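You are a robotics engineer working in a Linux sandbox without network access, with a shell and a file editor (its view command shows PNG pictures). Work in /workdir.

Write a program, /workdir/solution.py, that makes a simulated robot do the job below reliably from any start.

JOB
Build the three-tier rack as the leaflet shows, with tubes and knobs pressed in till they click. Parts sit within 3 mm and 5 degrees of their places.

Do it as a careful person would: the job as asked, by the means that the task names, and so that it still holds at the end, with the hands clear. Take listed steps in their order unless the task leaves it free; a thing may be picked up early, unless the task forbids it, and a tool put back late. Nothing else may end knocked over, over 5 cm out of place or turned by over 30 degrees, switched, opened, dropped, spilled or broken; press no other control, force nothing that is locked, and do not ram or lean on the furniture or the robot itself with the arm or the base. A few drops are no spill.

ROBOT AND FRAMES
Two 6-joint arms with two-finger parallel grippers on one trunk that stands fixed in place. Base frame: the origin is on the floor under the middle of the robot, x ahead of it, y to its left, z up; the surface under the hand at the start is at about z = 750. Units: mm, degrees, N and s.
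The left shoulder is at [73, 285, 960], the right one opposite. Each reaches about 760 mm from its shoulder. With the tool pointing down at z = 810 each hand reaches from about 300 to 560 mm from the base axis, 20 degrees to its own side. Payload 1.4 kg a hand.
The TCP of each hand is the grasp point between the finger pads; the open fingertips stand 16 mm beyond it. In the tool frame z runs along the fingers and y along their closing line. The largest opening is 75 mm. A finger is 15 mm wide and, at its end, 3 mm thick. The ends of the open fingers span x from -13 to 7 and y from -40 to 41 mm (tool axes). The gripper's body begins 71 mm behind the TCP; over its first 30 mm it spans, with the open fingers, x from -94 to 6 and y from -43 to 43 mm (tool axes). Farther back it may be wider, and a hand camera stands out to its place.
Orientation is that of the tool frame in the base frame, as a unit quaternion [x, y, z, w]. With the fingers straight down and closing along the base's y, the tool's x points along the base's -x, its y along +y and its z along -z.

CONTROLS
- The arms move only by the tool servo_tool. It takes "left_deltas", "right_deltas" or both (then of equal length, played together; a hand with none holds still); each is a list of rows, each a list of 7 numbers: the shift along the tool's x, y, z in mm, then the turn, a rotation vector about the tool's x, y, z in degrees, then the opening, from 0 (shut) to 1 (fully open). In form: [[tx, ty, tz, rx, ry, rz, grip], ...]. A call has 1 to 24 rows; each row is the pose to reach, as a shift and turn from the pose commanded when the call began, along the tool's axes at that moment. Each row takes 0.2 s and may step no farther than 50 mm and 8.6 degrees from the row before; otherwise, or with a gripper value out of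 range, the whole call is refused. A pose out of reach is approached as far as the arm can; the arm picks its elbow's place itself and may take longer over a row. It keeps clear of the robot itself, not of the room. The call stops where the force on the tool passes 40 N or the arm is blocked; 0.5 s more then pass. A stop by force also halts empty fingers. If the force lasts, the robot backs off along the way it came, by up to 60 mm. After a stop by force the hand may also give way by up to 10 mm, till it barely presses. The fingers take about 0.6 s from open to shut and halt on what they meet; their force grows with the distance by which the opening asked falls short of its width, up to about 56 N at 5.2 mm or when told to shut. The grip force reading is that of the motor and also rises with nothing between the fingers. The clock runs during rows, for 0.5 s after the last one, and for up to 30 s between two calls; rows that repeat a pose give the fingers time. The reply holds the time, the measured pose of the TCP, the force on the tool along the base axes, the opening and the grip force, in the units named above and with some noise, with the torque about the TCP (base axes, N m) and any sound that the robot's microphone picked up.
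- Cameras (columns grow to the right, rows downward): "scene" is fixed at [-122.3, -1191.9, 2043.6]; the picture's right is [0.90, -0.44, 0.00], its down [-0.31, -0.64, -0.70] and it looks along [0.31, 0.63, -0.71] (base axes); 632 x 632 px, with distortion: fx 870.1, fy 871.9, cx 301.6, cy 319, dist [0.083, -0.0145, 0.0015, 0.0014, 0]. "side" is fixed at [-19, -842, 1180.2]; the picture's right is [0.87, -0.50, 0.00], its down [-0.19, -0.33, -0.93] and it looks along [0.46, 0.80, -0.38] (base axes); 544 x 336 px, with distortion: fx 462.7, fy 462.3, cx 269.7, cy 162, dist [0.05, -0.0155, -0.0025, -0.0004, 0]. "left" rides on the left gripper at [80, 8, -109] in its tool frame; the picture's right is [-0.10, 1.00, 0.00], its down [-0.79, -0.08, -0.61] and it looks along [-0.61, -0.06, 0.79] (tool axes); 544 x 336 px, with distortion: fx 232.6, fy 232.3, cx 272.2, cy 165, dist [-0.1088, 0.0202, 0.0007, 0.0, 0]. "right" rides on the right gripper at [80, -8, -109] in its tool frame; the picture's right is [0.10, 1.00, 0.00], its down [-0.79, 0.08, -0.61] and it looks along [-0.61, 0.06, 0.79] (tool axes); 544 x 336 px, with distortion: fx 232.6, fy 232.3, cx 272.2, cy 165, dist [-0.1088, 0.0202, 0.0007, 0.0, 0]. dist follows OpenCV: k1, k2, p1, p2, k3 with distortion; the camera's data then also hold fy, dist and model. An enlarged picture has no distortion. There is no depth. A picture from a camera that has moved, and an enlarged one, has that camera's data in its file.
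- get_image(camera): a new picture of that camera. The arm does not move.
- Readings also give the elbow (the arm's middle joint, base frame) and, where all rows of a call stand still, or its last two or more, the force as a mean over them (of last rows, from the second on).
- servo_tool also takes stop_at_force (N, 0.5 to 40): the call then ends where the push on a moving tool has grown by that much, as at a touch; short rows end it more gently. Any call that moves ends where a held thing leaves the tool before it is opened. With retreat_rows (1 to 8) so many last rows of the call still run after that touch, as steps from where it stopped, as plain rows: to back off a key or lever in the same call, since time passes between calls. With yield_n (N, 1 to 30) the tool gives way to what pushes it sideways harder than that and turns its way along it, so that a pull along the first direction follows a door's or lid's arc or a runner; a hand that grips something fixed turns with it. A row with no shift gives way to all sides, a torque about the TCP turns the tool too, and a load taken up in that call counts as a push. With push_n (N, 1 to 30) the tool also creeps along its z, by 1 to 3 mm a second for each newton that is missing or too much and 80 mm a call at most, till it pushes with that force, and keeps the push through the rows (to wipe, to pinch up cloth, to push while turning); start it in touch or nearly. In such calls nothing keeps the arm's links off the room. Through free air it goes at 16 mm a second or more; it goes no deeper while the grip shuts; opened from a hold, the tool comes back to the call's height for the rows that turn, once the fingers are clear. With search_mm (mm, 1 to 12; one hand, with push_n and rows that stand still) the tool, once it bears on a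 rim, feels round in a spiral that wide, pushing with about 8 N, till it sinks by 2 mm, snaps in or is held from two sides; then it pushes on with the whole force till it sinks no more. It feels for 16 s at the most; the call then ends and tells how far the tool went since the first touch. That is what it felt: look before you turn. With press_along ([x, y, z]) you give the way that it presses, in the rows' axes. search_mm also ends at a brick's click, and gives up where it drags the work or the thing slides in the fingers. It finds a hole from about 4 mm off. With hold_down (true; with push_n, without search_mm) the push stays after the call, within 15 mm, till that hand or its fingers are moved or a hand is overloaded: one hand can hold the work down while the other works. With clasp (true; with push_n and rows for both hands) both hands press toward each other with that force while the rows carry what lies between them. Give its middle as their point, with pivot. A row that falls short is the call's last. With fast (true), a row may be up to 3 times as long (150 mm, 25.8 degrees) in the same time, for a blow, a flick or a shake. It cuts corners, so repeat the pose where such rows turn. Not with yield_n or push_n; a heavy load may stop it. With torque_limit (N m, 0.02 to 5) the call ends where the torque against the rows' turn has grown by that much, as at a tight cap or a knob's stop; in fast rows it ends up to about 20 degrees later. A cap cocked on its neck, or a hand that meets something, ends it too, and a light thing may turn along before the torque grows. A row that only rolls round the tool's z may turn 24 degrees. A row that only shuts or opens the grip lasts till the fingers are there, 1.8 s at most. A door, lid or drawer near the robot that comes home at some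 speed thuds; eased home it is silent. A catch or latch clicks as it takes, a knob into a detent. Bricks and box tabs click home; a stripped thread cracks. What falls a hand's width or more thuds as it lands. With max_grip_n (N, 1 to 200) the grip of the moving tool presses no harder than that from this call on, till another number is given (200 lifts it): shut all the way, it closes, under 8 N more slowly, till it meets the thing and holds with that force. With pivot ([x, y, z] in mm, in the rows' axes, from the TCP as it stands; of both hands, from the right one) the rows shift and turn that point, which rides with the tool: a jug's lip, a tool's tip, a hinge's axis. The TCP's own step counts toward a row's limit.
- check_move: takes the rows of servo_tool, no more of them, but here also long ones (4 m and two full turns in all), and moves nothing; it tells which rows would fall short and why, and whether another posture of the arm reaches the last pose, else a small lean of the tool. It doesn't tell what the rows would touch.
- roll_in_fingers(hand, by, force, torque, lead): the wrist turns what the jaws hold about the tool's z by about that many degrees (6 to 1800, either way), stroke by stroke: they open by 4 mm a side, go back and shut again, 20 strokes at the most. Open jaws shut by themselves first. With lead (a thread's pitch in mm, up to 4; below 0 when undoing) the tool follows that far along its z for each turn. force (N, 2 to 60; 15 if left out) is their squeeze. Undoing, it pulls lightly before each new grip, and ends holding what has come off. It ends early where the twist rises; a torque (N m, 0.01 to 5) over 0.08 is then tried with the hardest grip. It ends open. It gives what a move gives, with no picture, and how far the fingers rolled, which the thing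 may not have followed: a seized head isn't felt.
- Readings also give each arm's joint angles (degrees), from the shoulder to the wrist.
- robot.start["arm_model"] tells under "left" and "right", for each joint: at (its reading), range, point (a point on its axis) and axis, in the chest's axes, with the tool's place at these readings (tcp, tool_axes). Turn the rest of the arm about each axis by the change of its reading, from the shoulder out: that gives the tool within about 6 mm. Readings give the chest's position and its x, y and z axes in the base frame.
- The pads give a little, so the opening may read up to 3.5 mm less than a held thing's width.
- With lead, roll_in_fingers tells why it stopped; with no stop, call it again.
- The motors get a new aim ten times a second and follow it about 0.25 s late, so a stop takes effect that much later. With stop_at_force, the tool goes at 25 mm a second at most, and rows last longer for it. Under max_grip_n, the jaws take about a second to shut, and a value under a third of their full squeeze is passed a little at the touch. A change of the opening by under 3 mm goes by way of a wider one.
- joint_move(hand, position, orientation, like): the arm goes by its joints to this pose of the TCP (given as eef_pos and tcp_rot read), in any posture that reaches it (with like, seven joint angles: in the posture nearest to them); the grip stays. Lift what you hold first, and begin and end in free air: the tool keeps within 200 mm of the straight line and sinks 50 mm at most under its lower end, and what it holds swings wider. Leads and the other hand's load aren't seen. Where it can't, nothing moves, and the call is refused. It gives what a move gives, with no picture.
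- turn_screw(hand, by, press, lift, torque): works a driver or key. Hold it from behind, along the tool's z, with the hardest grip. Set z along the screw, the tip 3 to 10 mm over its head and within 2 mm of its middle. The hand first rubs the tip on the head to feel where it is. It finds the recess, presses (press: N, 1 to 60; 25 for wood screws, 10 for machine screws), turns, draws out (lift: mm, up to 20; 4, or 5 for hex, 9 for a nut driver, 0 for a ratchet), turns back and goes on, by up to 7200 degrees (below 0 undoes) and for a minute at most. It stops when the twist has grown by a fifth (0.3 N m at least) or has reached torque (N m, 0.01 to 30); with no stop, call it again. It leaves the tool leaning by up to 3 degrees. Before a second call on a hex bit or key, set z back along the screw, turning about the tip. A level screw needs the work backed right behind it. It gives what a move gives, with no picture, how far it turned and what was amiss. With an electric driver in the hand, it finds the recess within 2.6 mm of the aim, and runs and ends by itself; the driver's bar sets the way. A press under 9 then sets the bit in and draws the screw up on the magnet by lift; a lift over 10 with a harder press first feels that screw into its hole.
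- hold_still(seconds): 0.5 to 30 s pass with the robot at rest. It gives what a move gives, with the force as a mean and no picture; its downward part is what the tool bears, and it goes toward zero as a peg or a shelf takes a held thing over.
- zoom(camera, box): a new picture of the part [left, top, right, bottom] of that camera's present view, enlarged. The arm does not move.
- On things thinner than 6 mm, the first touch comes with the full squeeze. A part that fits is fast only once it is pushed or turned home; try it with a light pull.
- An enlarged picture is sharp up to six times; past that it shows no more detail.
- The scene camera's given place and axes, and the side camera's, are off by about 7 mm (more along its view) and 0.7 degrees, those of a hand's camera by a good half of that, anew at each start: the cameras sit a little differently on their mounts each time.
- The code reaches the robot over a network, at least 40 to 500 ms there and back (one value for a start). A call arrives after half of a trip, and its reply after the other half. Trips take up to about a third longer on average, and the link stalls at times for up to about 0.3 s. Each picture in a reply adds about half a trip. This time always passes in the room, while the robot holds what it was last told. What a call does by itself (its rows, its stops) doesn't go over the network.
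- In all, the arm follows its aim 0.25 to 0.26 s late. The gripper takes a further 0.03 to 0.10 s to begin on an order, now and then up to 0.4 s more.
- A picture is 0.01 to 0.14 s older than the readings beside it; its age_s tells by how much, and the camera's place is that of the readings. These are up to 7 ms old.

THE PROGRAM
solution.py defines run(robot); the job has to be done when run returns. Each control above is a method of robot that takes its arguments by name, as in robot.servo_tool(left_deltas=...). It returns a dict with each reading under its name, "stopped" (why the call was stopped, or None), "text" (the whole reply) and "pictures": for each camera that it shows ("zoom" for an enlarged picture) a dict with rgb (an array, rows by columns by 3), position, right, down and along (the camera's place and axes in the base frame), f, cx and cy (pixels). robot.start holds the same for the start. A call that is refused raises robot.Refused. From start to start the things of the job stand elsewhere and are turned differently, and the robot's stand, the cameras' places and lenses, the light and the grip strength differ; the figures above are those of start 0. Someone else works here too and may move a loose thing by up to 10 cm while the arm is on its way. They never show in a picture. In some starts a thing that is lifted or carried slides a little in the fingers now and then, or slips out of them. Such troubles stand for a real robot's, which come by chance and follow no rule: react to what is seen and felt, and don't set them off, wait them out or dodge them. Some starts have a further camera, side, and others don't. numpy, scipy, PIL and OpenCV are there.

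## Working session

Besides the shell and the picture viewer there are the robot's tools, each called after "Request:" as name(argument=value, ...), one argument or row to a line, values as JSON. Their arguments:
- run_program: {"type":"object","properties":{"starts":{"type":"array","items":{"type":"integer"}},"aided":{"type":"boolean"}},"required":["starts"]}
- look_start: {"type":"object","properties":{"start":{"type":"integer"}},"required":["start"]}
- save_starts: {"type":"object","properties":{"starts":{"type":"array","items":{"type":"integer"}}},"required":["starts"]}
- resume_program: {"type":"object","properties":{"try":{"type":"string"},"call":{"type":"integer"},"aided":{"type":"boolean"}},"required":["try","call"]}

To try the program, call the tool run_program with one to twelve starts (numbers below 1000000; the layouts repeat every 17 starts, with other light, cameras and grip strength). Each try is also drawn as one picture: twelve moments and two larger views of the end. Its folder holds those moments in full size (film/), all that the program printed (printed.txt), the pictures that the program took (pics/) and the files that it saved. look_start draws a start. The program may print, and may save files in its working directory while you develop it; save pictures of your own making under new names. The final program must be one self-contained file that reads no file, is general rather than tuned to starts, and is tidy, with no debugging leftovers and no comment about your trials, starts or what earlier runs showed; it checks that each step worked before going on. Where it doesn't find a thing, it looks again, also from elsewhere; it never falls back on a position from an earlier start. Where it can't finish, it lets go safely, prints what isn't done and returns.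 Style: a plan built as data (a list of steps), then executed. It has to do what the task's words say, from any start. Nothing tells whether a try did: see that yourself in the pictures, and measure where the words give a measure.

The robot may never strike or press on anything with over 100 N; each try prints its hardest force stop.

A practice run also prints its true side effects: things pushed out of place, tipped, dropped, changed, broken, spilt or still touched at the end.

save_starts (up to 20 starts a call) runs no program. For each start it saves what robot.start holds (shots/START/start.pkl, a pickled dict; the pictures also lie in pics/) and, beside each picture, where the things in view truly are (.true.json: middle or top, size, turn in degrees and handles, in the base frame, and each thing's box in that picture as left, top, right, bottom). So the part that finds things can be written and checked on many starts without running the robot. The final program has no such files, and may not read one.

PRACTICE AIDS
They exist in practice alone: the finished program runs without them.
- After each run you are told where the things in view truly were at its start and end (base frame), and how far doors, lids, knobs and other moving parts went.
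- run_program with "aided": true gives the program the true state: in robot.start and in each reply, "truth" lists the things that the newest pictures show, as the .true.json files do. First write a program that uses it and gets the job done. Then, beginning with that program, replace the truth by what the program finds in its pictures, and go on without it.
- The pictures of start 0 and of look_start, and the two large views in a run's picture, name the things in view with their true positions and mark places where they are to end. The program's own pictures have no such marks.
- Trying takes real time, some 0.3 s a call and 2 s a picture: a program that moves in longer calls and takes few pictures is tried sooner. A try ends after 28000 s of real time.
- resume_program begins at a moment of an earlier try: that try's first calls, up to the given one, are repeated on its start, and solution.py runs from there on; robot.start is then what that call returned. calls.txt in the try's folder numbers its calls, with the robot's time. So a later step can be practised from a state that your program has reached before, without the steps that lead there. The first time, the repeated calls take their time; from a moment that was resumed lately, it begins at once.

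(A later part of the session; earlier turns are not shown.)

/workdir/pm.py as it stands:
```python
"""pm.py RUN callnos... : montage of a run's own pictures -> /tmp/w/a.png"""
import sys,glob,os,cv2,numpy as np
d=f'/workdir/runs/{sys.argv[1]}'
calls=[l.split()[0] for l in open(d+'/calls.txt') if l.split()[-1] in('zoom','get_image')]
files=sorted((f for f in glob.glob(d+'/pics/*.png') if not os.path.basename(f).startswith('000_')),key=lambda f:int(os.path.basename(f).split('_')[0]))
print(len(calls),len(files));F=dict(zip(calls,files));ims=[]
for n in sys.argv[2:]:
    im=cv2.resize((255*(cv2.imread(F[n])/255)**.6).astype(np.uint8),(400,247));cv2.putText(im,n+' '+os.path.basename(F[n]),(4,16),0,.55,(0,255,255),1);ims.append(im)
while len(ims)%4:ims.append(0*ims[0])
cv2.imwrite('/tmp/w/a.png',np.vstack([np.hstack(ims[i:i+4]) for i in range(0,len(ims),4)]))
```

```bash
cd /workdir && cat src/i_fitting.py src/j_job.py
```

```text
# ---------------------------------------------------------------- putting a part into its seat

PRESS_FORCES = (7, 11, 15, 19, 24, 29)
DITHER = [(0, 0), (0, 0), (-0.6, 0), (1.2, 0), (-0.6, 0.6), (0, -1.2)]


class Fitting:
    """One go at seating the part in an arm's hand, with the other hand's camera watching from the side if it can."""

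    def __init__(self, bench, arm, goal):
        self.bench, self.arm, self.goal = bench, arm, goal
        self.part, self.kind = arm.held, arm.held.kind
        self.eyes, self.aim = [arm], np.zeros(2)

    def tool(self, gap, aside=0.0):
        """The tool's pose that has the entry points this far over where they are aimed."""
        return self.goal.over(self.kind, gap, aside) @ move(*self.aim) @ inv(self.part.pose)

    def error(self):
        """How far each entry point is from where it has to end."""
        return apply(inv(self.goal.world()) @ self.part.world(), self.kind.entry) - self.kind.entry

    def watch(self):
        """Measure the part against its seat, and give the error."""
        bench, part, kind, tray = self.bench, self.part, self.kind, self.goal.tray
        pegs = [p for p in bench.parts if p.parent is tray and p.kind is TUBE and kind in TRAYS]
        around = apply(self.goal.world(), kind.entry[:, None] + box(*[(-28, 28)] * 3)).reshape(-1, 3)
        views = [bench.view(arm, np.vstack([part.corners(10), around])) for arm in self.eyes]
        if not bench.fit(views, [part], pegs or [tray], helpers=[tray] * bool(pegs)):
            raise Trouble(f"the {kind.name} and its seat are not both to be seen")
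        for arm in self.eyes:
            arm.trust_look()
        return self.error()

    def arrive(self):
        bench, arm, kind, watcher = self.bench, self.arm, self.kind, self.bench.other(self.arm)
        bench.travel(arm, arm.joints(self.goal.arrival(kind) @ inv(self.part.pose)))
        arm.check_hold()
        points = np.vstack([apply(self.goal.over(kind, gap), kind.entry) for gap in (0, 6, 14, 25)])
        screens = solids_of(p for p in bench.parts if p not in (self.part, self.goal.tray) and not (kind in TRAYS and p.seat))
        watcher.forget_look()
        place = viewpoint(bench, watcher, arm, [arm.q, arm.joints(self.tool(-kind.depth))], points, screens)
        if place is None:
            bench.park(watcher)
        else:
            bench.travel(watcher, place)
            self.eyes = bench.arms
        try:
            self.watch()
        except Trouble:
            bench.find_rack(bench.other(arm) if place is not None else arm, self.goal.tray)
            raise

    def line_up(self):
        """Bring the entry points just over their place, correcting by sight. Gives their height."""
        kind = self.kind
        for tries in range(5):
            if (sunk := kind.depth - self.error()[:, 2].min()) > 0:     # moving sideways from here would drag the rack
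                self.arm.rise(sunk + 15)
            self.arm.run_up(self.tool(10 if kind.aside else 4, kind.aside))
            sideways = np.abs(self.watch()[:, :2] + [kind.aside, 0] - self.aim)
            if (sideways < (0.8 + 0.15 * tries) * kind.leeway).all():
                break
        if sideways.max() > 6:
            raise Trouble(f"the {kind.name} does not come over its seat")
        return self.error()[:, 2].mean()

    def move_in(self):
        """Bring a part that was lined up beside its seat in sideways, till it leans on the tray."""
        for gap, beyond in ((13, 2), (16, 4), (20, 6)):
            self.arm.slide(self.tool(gap, self.kind.aside / 2), self.tool(gap, -beyond), pace=3)
            if self.watch()[:, 0].min() > -self.kind.leeway[0]:
                return
        raise Trouble(f"the {self.kind.name} does not get to the tray")

    def enter(self):
        """Lower it gently. Where it rests on an edge instead, aim the other way next time."""
        arm, kind = self.arm, self.kind
        for dither in DITHER:
            self.aim = np.clip(self.aim + dither, -2, 2)
            height, probe = self.line_up(), min(12, 0.55 * kind.depth)
            arm.heard = False
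            if kind.aside:
                self.move_in()
                arm.slide(self.tool(-probe, -1.5), pace=3)
            else:
                arm.sink(-self.goal.world()[:3, 2], height - kind.depth + probe)
            with contextlib.suppress(Trouble):  # a tray that tips under the part isn't recognised
                error = self.watch()
                if error[:, 2].max() < kind.depth - 2.5 and np.abs(error[:, :2]).max() < 3.5:
                    return
                self.aim -= 0.6 * error[:, :2].mean(0)
            arm.slide(self.tool(6), pace=5)
        raise Trouble(f"the {kind.name} does not go in")

    def press(self):
        """Push ever harder till the click is heard, and say whether it was."""
        arm, kind = self.arm, self.kind
        arm.slide(self.tool(-kind.depth), pace=4)
        for force in PRESS_FORCES:
            if arm.heard or (self.tool(-kind.depth) - arm.hand.pose)[2, 3] > 4:
                break
            arm.push(-force * self.goal.world()[:3, 2], apply(self.part.world(), kind.entry[0]))
        arm.relax()
        return arm.heard

    def press_home(self):
        """Without a click the fingertips may have come down on the post, so it is gripped higher for a second try."""
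        arm = self.arm
        if self.press():
            return
        self.watch()
        arm.let_go()
        arm.slide(move(z=3.5) @ self.part.world() @ arm.grasp.pose, pace=3)
        arm.settle(1.0)
        if not arm.take(self.part, arm.grasp):
            raise Trouble(f"the fingers did not close on the {self.kind.name}")
        self.watch()
        if not self.press():
            raise Trouble(f"the {self.kind.name} did not click")

    def lower_home(self):
        """Lower it all the way; where it is free to be off to one side, lift it a little and centre it."""
        kind = self.kind
        for tries in range(4):
            self.arm.slide(self.tool(-kind.depth - 2), pace=4)
            error = self.watch()
            height, sideways = error[:, 2].max(), error[:, 1].mean()
            if kind.aside and abs(sideways) > 1.2 + 0.2 * tries and tries < 3:
                self.aim[1] -= 0.7 * sideways
                self.arm.slide(self.tool(4 - kind.depth), pace=3)
            elif height < 2 + tries:
                return
        raise Trouble(f"the {kind.name} does not go all the way in")

    def verify(self):
        """Measure the part once it has been let go. If it is not in its place it counts as loose."""
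        part = self.part
        part.set_seated(self.goal)
        part.cov = spread(1.5, 1.5, 1.5, 1.5, 1.5, 1.5)
        try:
            self.watch()
            change = offset(*(pose @ move(*part.shape.middle) for pose in (part.pose, self.goal.pose)))
            if not part.kind.clicks and (norm(change[:3]) > 2.6 or norm(change[3:]) > 4.5):
                raise Trouble(f"the {part.kind.name} does not sit in its place")
        except Trouble:
            if not part.kind.clicks:
                part.set_loose(part.world())
                raise

    def run(self):
        with self.arm.heading_for(self.goal.world() @ inv(self.part.pose)):
            self.arrive()
            self.enter()
            (self.press_home if self.kind.clicks else self.lower_home)()
        self.arm.let_go()
        self.arm.rise(45)
        self.verify()


# ---------------------------------------------------------------- the job

ROUNDS, TROUBLES = 16, 7    # for one step


class Builder(Bench):
    def __init__(self, robot):
        super().__init__(robot)
        self.site, self.trays, self.refusal = None, [], robot.Refused

    def loose(self, kind):
        return [part for part in self.parts if part.kind is kind and part.parent is None and part.seat is None]

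    def holder(self):
        return next((arm for arm in self.arms if arm.held), None)

    # ---- deciding

    def planner(self, part, foresee=False):
        """A planner for a part on the bench as it is, or as it will be once the rack stands."""
        if not foresee:
            return Planner(part, self.room([part]))
        room = self.room([p for p in self.parts if p is part or p.kind not in (CUP, KNOB)])
        return Planner(part, room._replace(cloud=np.vstack([room.cloud, rack_cloud(self.site, part.kind is CUP)])))

    def detour(self, planner, later, goals):
        """The best way to stand a part where it is handier, or at least elsewhere, or to turn it to where it can be righted."""
        arms, part, kind = self.arms, planner.part, planner.part.kind
        places = free_places(self, part, np.vstack([planner.room.cloud, later.room.cloud]))
        if kind is DIVIDER:
            block_is_empty = self.block is not None and not self.loose(TUBE)
            return planner.regrip(arms, places + [self.block] * block_is_empty, goals)
        if part.fall:
            upright, fall = goals if kind is TUBE else table_goals(kind, places), kind.eased(part.fall)
            righting = planner.direct(arms, upright)
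            if righting is None or righting.cost > BRUSHING:
                turn = (planner.detour(arms, places, planner, upright[:72], fall) or planner.elsewhere(arms, places, fall)
                        or planner.elsewhere(arms, places, part.fall))
                if turn and (righting is None or turn.cost < BRUSHING):
                    return turn
        if kind is TUBE:
            return part.fall and planner.askew(arms)
        return (planner.detour(arms, places, later, goals) or planner.long_detour(arms, places, later, goals)
                or planner.elsewhere(arms, places) or planner.askew(arms))

    def choose(self, parts, seats):
        """The next move for one of these parts, into a seat or to a handier place. If there is none, they are looked for anew."""
        nearest = sorted(parts, key=lambda part: norm(part.middle() - self.site[:3, 3]))[:4]
        planners = [self.planner(part) for part in nearest]
        best = by_cost(option._replace(cost=option.cost + 2 * rank + 0.3 * order)
                       for rank, goals in enumerate(seats) for order, planner in enumerate(planners)
                       if (option := planner.direct(self.arms, goals)))
        for planner in planners:
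            if best is None or best.cost > AWKWARD:
                option = self.detour(planner, planner, sum(seats, []))
                best = by_cost([best, option and option._replace(cost=option.cost + 5)])
        best = best or planners[0].back(self.arms)
        if best is None:
            for part in parts:
                if part.parent is None and part.kind is not GREEN:
                    self.lose(part)
            raise Trouble(f"there is no way to take a {parts[0].kind.name} to its place")
        return best

    def at_hand(self, kind):
        """The parts of a kind to go on with: the one in hand, unless this hold keeps failing, or else the loose ones."""
        if arm := self.holder():
            if arm.held.kind is kind and (arm.failures < 3 or kind in (TUBE, DIVIDER)):     # these can't stand alone
                return [arm.held]
            arm.failures = 0
            self.put_away(arm)
        if not self.loose(kind):
            self.search([kind])
        for part in self.loose(kind):
            if part.doubtful:
                self.examine(part)
        if not self.loose(kind):
            self.phantoms = []
            raise Trouble(f"no {kind.name} is to be seen")
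        return self.loose(kind)

    def astray(self, part):
        """Whether a loose part has ended up on the rack or in it."""
        x, y, _ = np.abs(apply(inv(self.site), part.middle()))
        return x < 115 and y < 55

    def spare_one(self, dividers):
        """All but the divider that best allows the far reach to the top tray."""
        goals, = seat_goals(DIVIDER, top_tray(self.site))
        best = by_cost(self.planner(part, foresee=True).direct(self.arms, goals) for part in dividers)
        return [part for part in dividers if best is None or part is not best.part]

    # ---- taking and letting go

    def glance(self, arm, part):
        """Measure a part between the fingers. A divider shows only its edge there, which is too little for a wide search."""
        return self.fit([self.view(arm, part.corners(12))], [part], wide=part.kind is not DIVIDER)

    def pick(self, option):
        """Measure the part from above and take it. Says whether it was still where the option assumed."""
        arm, part, grasp = option.arm, option.part, option.grasp

        def tool(height=0.0):
            return move(z=height) @ part.world() @ grasp.pose @ option.skew

        def stayed(expected, shift):
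            change = offset(tool(), expected)
            return norm(change[:3]) < shift and norm(change[3:]) < 7

        expected = tool()
        with arm.heading_for(expected):
            self.travel(arm, arm.joints(tool(HOVER)))
            arm.set_grip(grasp.opening)
            if self.locate(arm, part) is not part or not stayed(expected, 12):
                return False
            arm.trust_look()
            expected = tool()
            arm.slide(tool(HOVER - 15), tool(22))
            arm.settle(2.0)
            arm.slide(tool(), pace=6)
            arm.settle(1.5)
            seen = self.glance(arm, part)
            if not (stayed(expected, 5) if seen else arm.setbacks_near(expected)):
                part.doubtful = bool(part.fall)
                arm.rise(HOVER)
                raise Trouble(f"the {part.kind.name} is not between the fingers")
            self.lift(arm, part, grasp)
        return True

    def lift(self, arm, part, grasp):
        """Shut the fingers on a part, raise it, and measure how it sits in them."""
        taken = arm.take(part, grasp)
        arm.rise(HOVER)
        if not taken:
            self.lose(part)
            self.phantoms.append(part)
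            raise Trouble(f"the fingers did not close on the {part.kind.name}")
        arm.check_hold()
        self.glance(arm, part)

    def set_down(self, arm, goal, regrip=None):
        """Stand the part in hand on the table and measure it there, or take it up again at once with another grasp."""
        part = arm.held

        def tool(height):
            return move(z=height) @ goal.pose @ inv(part.pose)

        with arm.heading_for(tool(0)):
            self.travel(arm, arm.joints(tool(HOVER)))
            arm.check_hold()
            self.glance(arm, part)
            arm.slide(tool(HOVER - 15), tool(12))
            arm.settle(1.5)
            arm.slide(tool(-4), pace=4)
        arm.let_go()
        if regrip:
            arm.slide(part.world() @ regrip.pose, pace=5)
            arm.settle(1.5)
            self.lift(arm, part, regrip)
        else:
            arm.rise(HOVER)
            self.locate(arm, part)

    def put_away(self, arm):
        """Stand the part in hand at any free place, or else lay it there or put it back."""
        part, kind, planner = arm.held, arm.held.kind, self.planner(arm.held)
        places = free_places(self, part, planner.room.cloud)
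        option = (planner.direct([arm], table_goals(kind, places)) or planner.direct([arm], goals_as_held(part, places))
                  or planner.back([arm]))
        if option is None:
            raise Trouble(f"there is no place to put the {kind.name} down")
        self.set_down(arm, option.goal)

    def carry_out(self, option):
        """Take the part, unless it is in hand, and put it at the goal or else anywhere. Says whether it is now seated."""
        if option.arm.held or self.pick(option):
            if option.goal is None:
                self.put_away(option.arm)
            elif option.goal.tray is None:
                self.set_down(option.arm, option.goal, option.regrip)
            else:
                Fitting(self, option.arm, option.goal).run()
                return True
        return False

    # ---- the actions of the plan; each makes one move at most and says whether its step is done

    def clear_site(self, step):
        """Move the parts of a kind out from where the rack is to stand."""
        footprint = KDTree(rack_cloud(self.site)[:, :2])
        for part in self.at_hand(step.kind):
            if part.parent or footprint.query(apply(part.world(), part.shape.cloud)[:, :2])[0].min() < 22:
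                goals = sum(seat_goals(step.kind, top_tray(self.site)), [])
                option = self.detour(self.planner(part), self.planner(part, foresee=True), goals)
                if option is None:
                    raise Trouble(f"a {part.kind.name} is in the way and cannot be moved")
                return self.carry_out(option)
        return True

    def found_rack(self, step):
        """Stand the green tray level at the site."""
        tray, = self.at_hand(step.kind)
        pose = tray.world()
        turn = min(angle_between(pose[:3, 0], sign * self.site[:3, 0]) for sign in (1, -1))
        if tray.parent or norm(pose[:3, 3] - self.site[:3, 3]) > 14 or turn > 8 or angle_between(pose[:3, 2], UP) > 2.5:
            return self.carry_out(self.choose([tray], [[Goal(self.site @ twin, None) for twin in GREEN.twins()]]))
        tray.seat, tray.drift = Goal(pose, None), RACK_DRIFT
        self.site, self.trays = pose, [tray]
        return True

    def lay_ready(self, step):
        """While there is still room, put the parts of a kind where each can go straight to its seat on the top tray."""
        seats = seat_goals(step.kind, top_tray(self.site))
        planners = {part: self.planner(part, foresee=True) for part in self.at_hand(step.kind)}
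        for goals in seats[:len(planners)]:
            best = None if self.holder() else by_cost(planner.direct(self.arms, goals) for planner in planners.values())
            if best is None or best.cost > HANDY:
                option = by_cost(self.detour(self.planner(part), planner, goals) for part, planner in planners.items())
                if option and (self.holder() or option.cost < (best.cost - 2 if best else LOST_CAUSE)):
                    return self.carry_out(option)
            if best:
                del planners[best.part]
        return not self.holder()

    def fill_seat(self, step):
        """Put one more part of a kind into its seat."""
        tray = self.trays[step.tier]
        seats = seat_goals(step.kind, tray, [part for part in self.parts if part.parent is tray])
        self.site, parts = self.trays[0].world(), self.at_hand(step.kind)
        parts = [part for part in parts if self.astray(part)] or parts
        option = self.choose(self.spare_one(parts) if step.kind is DIVIDER and len(parts) > 1 else parts, seats)
        seated = self.carry_out(option)
        if seated and step.kind in TRAYS:
            self.trays.append(option.part)
        return seated

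    # ---- running the plan

    def prepare(self):
        self.calibrate()
        self.survey()
        self.site = choose_site(self, self.at_hand(GREEN)[0])

    def perform(self, step):
        """Repeat a step's action till it is done, backing off after any trouble."""
        troubles = 0
        for _ in range(ROUNDS):
            try:
                self.back_off()
                if getattr(self, step.action)(step):
                    return
            except (Trouble, self.refusal) as trouble:
                troubles += 1
                print("Starting over:", trouble)
                if troubles == TROUBLES:
                    break
        if step.needed:
            raise Trouble(f"the {step.kind.name} did not get to its place")

    def back_off(self):
        """Get the hands into free air, and look for whatever has been lost."""
        for arm in self.arms:
            if arm.held and not arm.holds():
                self.lose(arm.held)
                arm.held = None
                arm.set_grip(arm.grasp.opening)
            if self.room([arm.held]).clearance(arm, arm.q, arm.opening, arm.load()) < 8:
                arm.relax()
                arm.rise(55)
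        if self.lost and not self.holder():
            kinds, self.lost = [part.kind for part in self.lost], []
            self.search(kinds)

    def finish(self):
        """Put down whatever is still in hand, and take the hands away."""
        for _ in range(3):
            try:
                self.back_off()
                if arm := self.holder():
                    self.put_away(arm)
                for arm in self.arms:
                    self.park(arm)
                return
            except (Trouble, self.refusal) as trouble:
                print("Clearing the hands again:", trouble)


def run(robot):
    builder, to_do = Builder(robot), list(PLAN)
    try:
        builder.prepare()
        while to_do:
            builder.perform(to_do[0])
            del to_do[0]
    except (Trouble, robot.Refused) as trouble:
        print("Giving up:", trouble)
    builder.finish()
    missing = [f"{step.kind.name} (tier {step.tier + 1})" for step in to_do if step.needed]
    print("Not in place: " + ", ".join(missing) if missing else "The rack is built.")
```

```bash
cd /workdir && awk '$2>225 && $2<400 {printf "%s:%s%s ", $1, $2, substr($4,1,1)}' runs/031_start118/calls.txt; ls runs/031_start118/pics | head -5; ls runs/031_start118/pics | wc -l
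```

```text
151:225.1s 152:225.3z 153:244.9s 154:247.2s 155:248.7s 156:248.8z 157:250.9s 158:252.7s 159:253.6s 160:253.8z 161:255.2s 162:256.4s 163:257.7s 164:260.0s 165:260.1z 166:263.4s 167:265.9s 168:266.0z 169:266.3z 170:267.5s 171:269.2s 172:269.4z 173:269.6z 174:271.0s 175:272.8s 176:273.0z 177:273.2z 178:274.6s 179:276.5s 180:276.7z 181:276.9z 182:278.3s 183:280.1s 184:280.3z 185:280.6z 186:281.9s 187:283.8s 188:284.0z 189:284.2z 190:286.6s 191:286.7z 192:287.0z 193:293.5s 194:294.3s 195:296.2s 196:296.3z 197:296.6z 198:297.9s 199:299.8s 200:299.9z 201:300.2z 202:302.5s 203:302.6z 204:302.9z 205:309.5s 206:310.4s 207:312.0s 208:312.2z 209:312.4z 210:314.5s 211:314.7z 212:315.0z 213:321.2s 214:322.1s 215:324.0s 216:324.1z 217:324.4z 218:325.8s 219:327.6s 220:327.8z 221:328.0z 222:329.4s 223:331.2s 224:331.4z 225:331.7z 226:334.0s 227:334.2z 228:334.5z 229:341.5s 230:342.4s 231:344.3s 232:344.5z 233:344.7z 234:346.1s 235:347.9s 236:348.1z 237:348.3z 238:350.7s 239:350.8z 240:351.1z 241:358.1s 242:359.0s 243:360.9s 244:361.0z 245:361.3z 246:363.6s 247:363.8z 248:364.1z 249:370.5s 250:371.8s 251:373.9s 252:374.9s 253:376.1s 254:376.2z 255:376.5z 256:377.7s 257:379.6s 258:379.7z 259:380.0z 260:381.3s 261:383.2s 262:383.4z 263:383.6z 264:385.1s 265:386.9s 266:387.1z 267:387.3z 268:388.7s 269:390.5s 270:390.7z 271:391.0z 272:393.3s 273:393.4z 274:393.7z 000_left.json
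000_left.png
000_right.json
000_right.png
000_scene.json
724
```

```bash
cd /workdir && python3 pm.py 031_start118 160 165 168 169 188 189 191 192 203 204 211 212 227 228 247 248 && cat src/c_tkinds.py
```

```text
358 358
# ---------------------------------------------------------------- the kinds of part, how to grasp them, and the plan

Colour = namedtuple("Colour", "tint leeway shade")      # log(red / green), log(blue / green); lightness against the table
Grasp = namedtuple("Grasp", "pose width opening release cost")  # the tool in the part's frame; openings to come and go with
Fall = namedtuple("Fall", "pose spans")     # a way to lie; (turn from its axis, point, width) for each way to span it then
Step = namedtuple("Step", "action kind tier needed", defaults=[True])   # a method of Builder; the tier that the part goes onto

LEANS = (-8, 2, 12, 21, 26, 31, 37, 44)
TIER = TRAY_HEIGHT + TUBE_LENGTH
TABLE_COLOUR = Colour((0, 0), (0.13, 0.15), (0.5, 9))


def pinch(point, heading, lean, width, opening, reach=8.0, cost=0.0, release=None):
    """A grasp that has this point of the part between the pads, so far beyond the TCP."""
    pose = move(*point) @ pointing(heading, lean) @ move(z=-reach)
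    return Grasp(pose, width, opening, release or opening, cost + ((lean - 22) / 16) ** 2)


def tray_grasps():
    walls = [((73.5 * s, y, -20), 90) for s in (1, -1) for y in (0, 14, -14)]
    walls += [((x, 53.5 * s, -20), 0) for s in (1, -1) for x in (32, -32, 50, -50)]
    return [pinch(point, heading + turn, lean, 3, 24, cost=(math.hypot(*point[:2]) - 60) / 40 + abs(point[1] * heading) / 2500)
            for point, heading in walls for turn in (0, 180) for lean in LEANS]


def divider_grasps():
    return [pinch((0, 0, 31), heading, lean, 4, 22) for heading in (90, -90) for lean in LEANS]


def tube_grasps():
    return [pinch((0, 0, 54), heading, lean, 14, 34, reach=3) for heading in range(0, 360, 20) for lean in LEANS]


def knob_grasps():
    """By the head; higher up and with a narrower opening where there is little room."""
    ways = [(13.5, 36, 0, LEANS), (13.5, 28, 1, LEANS), (16, 28, 3, (*LEANS[2::2], 48, 51))]
    return [pinch((0, 0, height), heading, lean, 18, opening, cost=cost)
            for height, opening, cost, leans in ways for heading in range(0, 360, 20) for lean in leans]


def cup_grasps():
    """By the wall opposite the hook, with the inner finger kept in the middle of the opening, or across both sides."""
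    leans = (*LEANS, 50)
    by_wall = [pinch((-18.75, 0.24 * (lean - 26) * s, 36), 90 * s, lean, 2.5, 22, release=12) for s in (1, -1) for lean in leans]
    return by_wall + [pinch((x, 0, 36), heading, lean, 46, 64, cost=-x / 15, release=54)
                      for x in (0, -15) for heading in (0, 180) for lean in leans]


def laid(shape, pose):
    """The same attitude with the axis along x, the middle over the origin and the lowest point on the ground."""
    axes = rz(-bearing(pose[:3, 2])) @ make_pose(pose[:3, :3], 0)
    x, y, _ = apply(axes, shape.middle)
    return move(-x, -y, -apply(axes, shape.corners)[:, 2].min()) @ axes


def lying_grasps(fall):
    """Grasps that just clear the ground. With the greatest lean the hand can turn the part upright and stay clear of it."""
    grasps = []
    for (turn, point, width), side, lean in itertools.product(fall.spans, (0, 180), (2, 12, 21, 31, 38, 45)):
        lengthwise = abs(rz(turn)[:3, 1] @ fall.pose[:3, 2])
        if not 0.25 < lengthwise < 0.97:
            point = apply(fall.pose, point)
            reach = max(6, 16 - (point[2] - 1.5 - 7 * math.sin(lean * RAD)) / math.cos(lean * RAD))
            grasps.append(pinch(point, turn + side, lean, width, width + 20, reach, 2 * lengthwise - excess(lean, 22, 18)))
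    return [grasp._replace(pose=inv(fall.pose) @ grasp.pose) for grasp in grasps]


class Kind:
    """What is known of one kind of part.

    period: the turn about its z after which it looks the same (0 if round).
    stand: the height of its origin over what it stands on.
    seats: its places in the frame of its tier's tray.
    entry, depth, leeway: the points that enter first, how far they go in, and how far off they may be in x and y.
    cell, shortlist: the spacing of the places where it is looked for, and how many of them are tried.
    wobble: by how much it may be tilted as it stands.
    aside: how far beside its seat it is lined up, where the cameras see it better.
    lookalikes: turns after which it could be mistaken for itself.
    falls: (tilt, roll, spans) for the ways in which it may lie once it has fallen over.
    ground: the height over the table of what it stands on, and how sure that is.
    """

    def __init__(self, name, shape, colour, count, grasps, period, stand, weight, seats, entry, depth, leeway,
                 clicks=False, cell=5, shortlist=700, wobble=1.0, aside=0.0, lookalikes=(), falls=(), ground=(4, 5)):
        self.name, self.shape, self.colour, self.count, self.grasps = name, shape, colour, count, grasps
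        self.period, self.stand, self.weight, self.seats = period, stand, weight, seats
        self.entry, self.depth, self.leeway, self.clicks = np.array(entry, float), depth, np.array(leeway), clicks
        self.cell, self.shortlist, self.wobble, self.aside = cell, shortlist, wobble, aside
        self.lookalikes, self.ground = [np.eye(4), *lookalikes], ground
        self.falls = [Fall(laid(shape, ry(tilt) @ rz(roll)), spans) for tilt, roll, spans in falls]
        self.convincing = 0.5 + 3 / shape.radius    # small outlines fit by chance more easily

    def twins(self):
        """The turns about its z that leave it the same."""
        return [rz(angle) for angle in range(0, 360, self.period or 20)]

    def fall_of(self, pose):
        """The way in which a part in this pose lies, or None if it stands."""
        telling = 1 if self.period else UP
        nearest = min(self.falls, key=lambda fall: norm((fall.pose - pose)[2, :3] * telling), default=None)
        return nearest if pose[2, 2] < 0.7 else None

    def eased(self, fall):
        """How to lay a part that lies in this way: the same, or a stage nearer to level if it is head down."""
        return next((nearer for nearer, way in zip(self.falls, self.falls[1:]) if way is fall and way.pose[2, 2] < -0.3), fall)

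    def postures(self, step, fall=None):
        """Its poses on the table, every so many degrees: standing, or lying in one way."""
        pose = fall.pose if fall else move(z=self.stand)
        return [rz(angle) @ pose for angle in range(0, 360 if abs(pose[2, 2]) < 0.9 else self.period or 1, step)]


def tray_kind(name, colour, feet=False):
    return Kind(name, tray_shape(feet), colour, 1, tray_grasps(), 180, TRAY_HEIGHT + FOOT_HEIGHT * feet, 1.0,
                [move(z=TIER)], [(*post, -TRAY_HEIGHT) for post in POSTS], PIN_LENGTH, (1.3, 1.3), cell=7, shortlist=350,
                wobble=2.5)


GREEN = tray_kind("green tray", Colour((-0.28, -0.17), (0.2, 0.16), (0.2, 9)), feet=True)
PINK = tray_kind("pink tray", Colour((0.52, 0.14), (0.3, 0.16), (0.2, 9)))
CREAM = tray_kind("cream tray", Colour((0.04, -0.2), (0.09, 0.14), (0.4, 9)))
TRAYS = [GREEN, PINK, CREAM]
DIVIDER = Kind("divider", divider_shape(), Colour((0.22, -1.3), (0.2, 0.65), (0.2, 9)), 3, divider_grasps(), 180, 0.0, 0.2,
               [move(z=3 - TRAY_HEIGHT)], [(0, 49, 0), (0, -49, 0)], 31.6, (0.7, 1.8), cell=4, ground=(8.5, 1))
TUBE = Kind("tube", tube_shape(), Colour((0, 0), (0.14, 0.16), (0.55, 9)), 8, tube_grasps(), 0, STUB_LENGTH + 4, 0.2,
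            [move(*post) for post in POSTS], [(0, 0, -STUB_LENGTH)], STUB_LENGTH, (1.0, 1.0), True, 4, 30000,
            falls=[(90, 0, [(0, (0, 0, 48), 14)])])
KNOB = Kind("knob", knob_shape(), Colour((-0.02, 0.05), (0.16, 0.2), (0.1, 0.75)), 4, knob_grasps(), 0, STUB_LENGTH, 0.1,
            [move(*post) for post in POSTS], [(0, 0, -STUB_LENGTH)], STUB_LENGTH, (1.0, 1.0), True, 3, 30000,
            falls=[(90, 0, [(0, (0, 0, 5.5), 18), (90, (0, 0, 2), 32)]), (125, 0, [(0, (0, 0, 5.5), 18), (90, (0, 0, 2), 32)]),
                   (180, 0, [(turn, (0, 0, 6), 18) for turn in range(0, 180, 30)])])
CUP = Kind("cup", cup_shape(), Colour((-0.45, 0.38), (0.35, 0.28), (0.05, 9)), 2, cup_grasps(), 360, 0.0, 0.25,
           [rz(angle) @ move(-96.2, 0, -45.3) for angle in (0, 180)], [(26.6, 16, 33.2), (26.6, -16, 33.2)], 12.1, (1.0, 1.5),
           cell=4, shortlist=300, wobble=6.0, aside=24.0, lookalikes=[rz(90), rz(180), rz(270)],
           falls=[(90, 180, [(0, (0, 0, 34), 46)]), (76.5, 0, [(0, (0, 0, 34), 46)]),
                  (90, 90, [(0, (4, 0, 38), 48)]), (90, 270, [(0, (4, 0, 38), 48)])])
KINDS = [*TRAYS, CUP, DIVIDER, TUBE, KNOB]

PLAN = [
    Step("clear_site", CUP, 2, needed=False), Step("clear_site", KNOB, 2, needed=False),
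    Step("found_rack", GREEN, 0),                                           # leaflet, step 1
    Step("lay_ready", CUP, 2, needed=False), Step("lay_ready", KNOB, 2, needed=False),
    Step("fill_seat", DIVIDER, 0), *[Step("fill_seat", TUBE, 0)] * 4,       # step 2
    Step("fill_seat", PINK, 0),                                             # step 3
    Step("fill_seat", DIVIDER, 1), *[Step("fill_seat", TUBE, 1)] * 4,       # step 4
    Step("fill_seat", CREAM, 1),                                            # step 5
    Step("fill_seat", DIVIDER, 2), *[Step("fill_seat", KNOB, 2)] * 4,       # step 6
    *[Step("fill_seat", CUP, 2)] * 2,                                       # step 7
]
```

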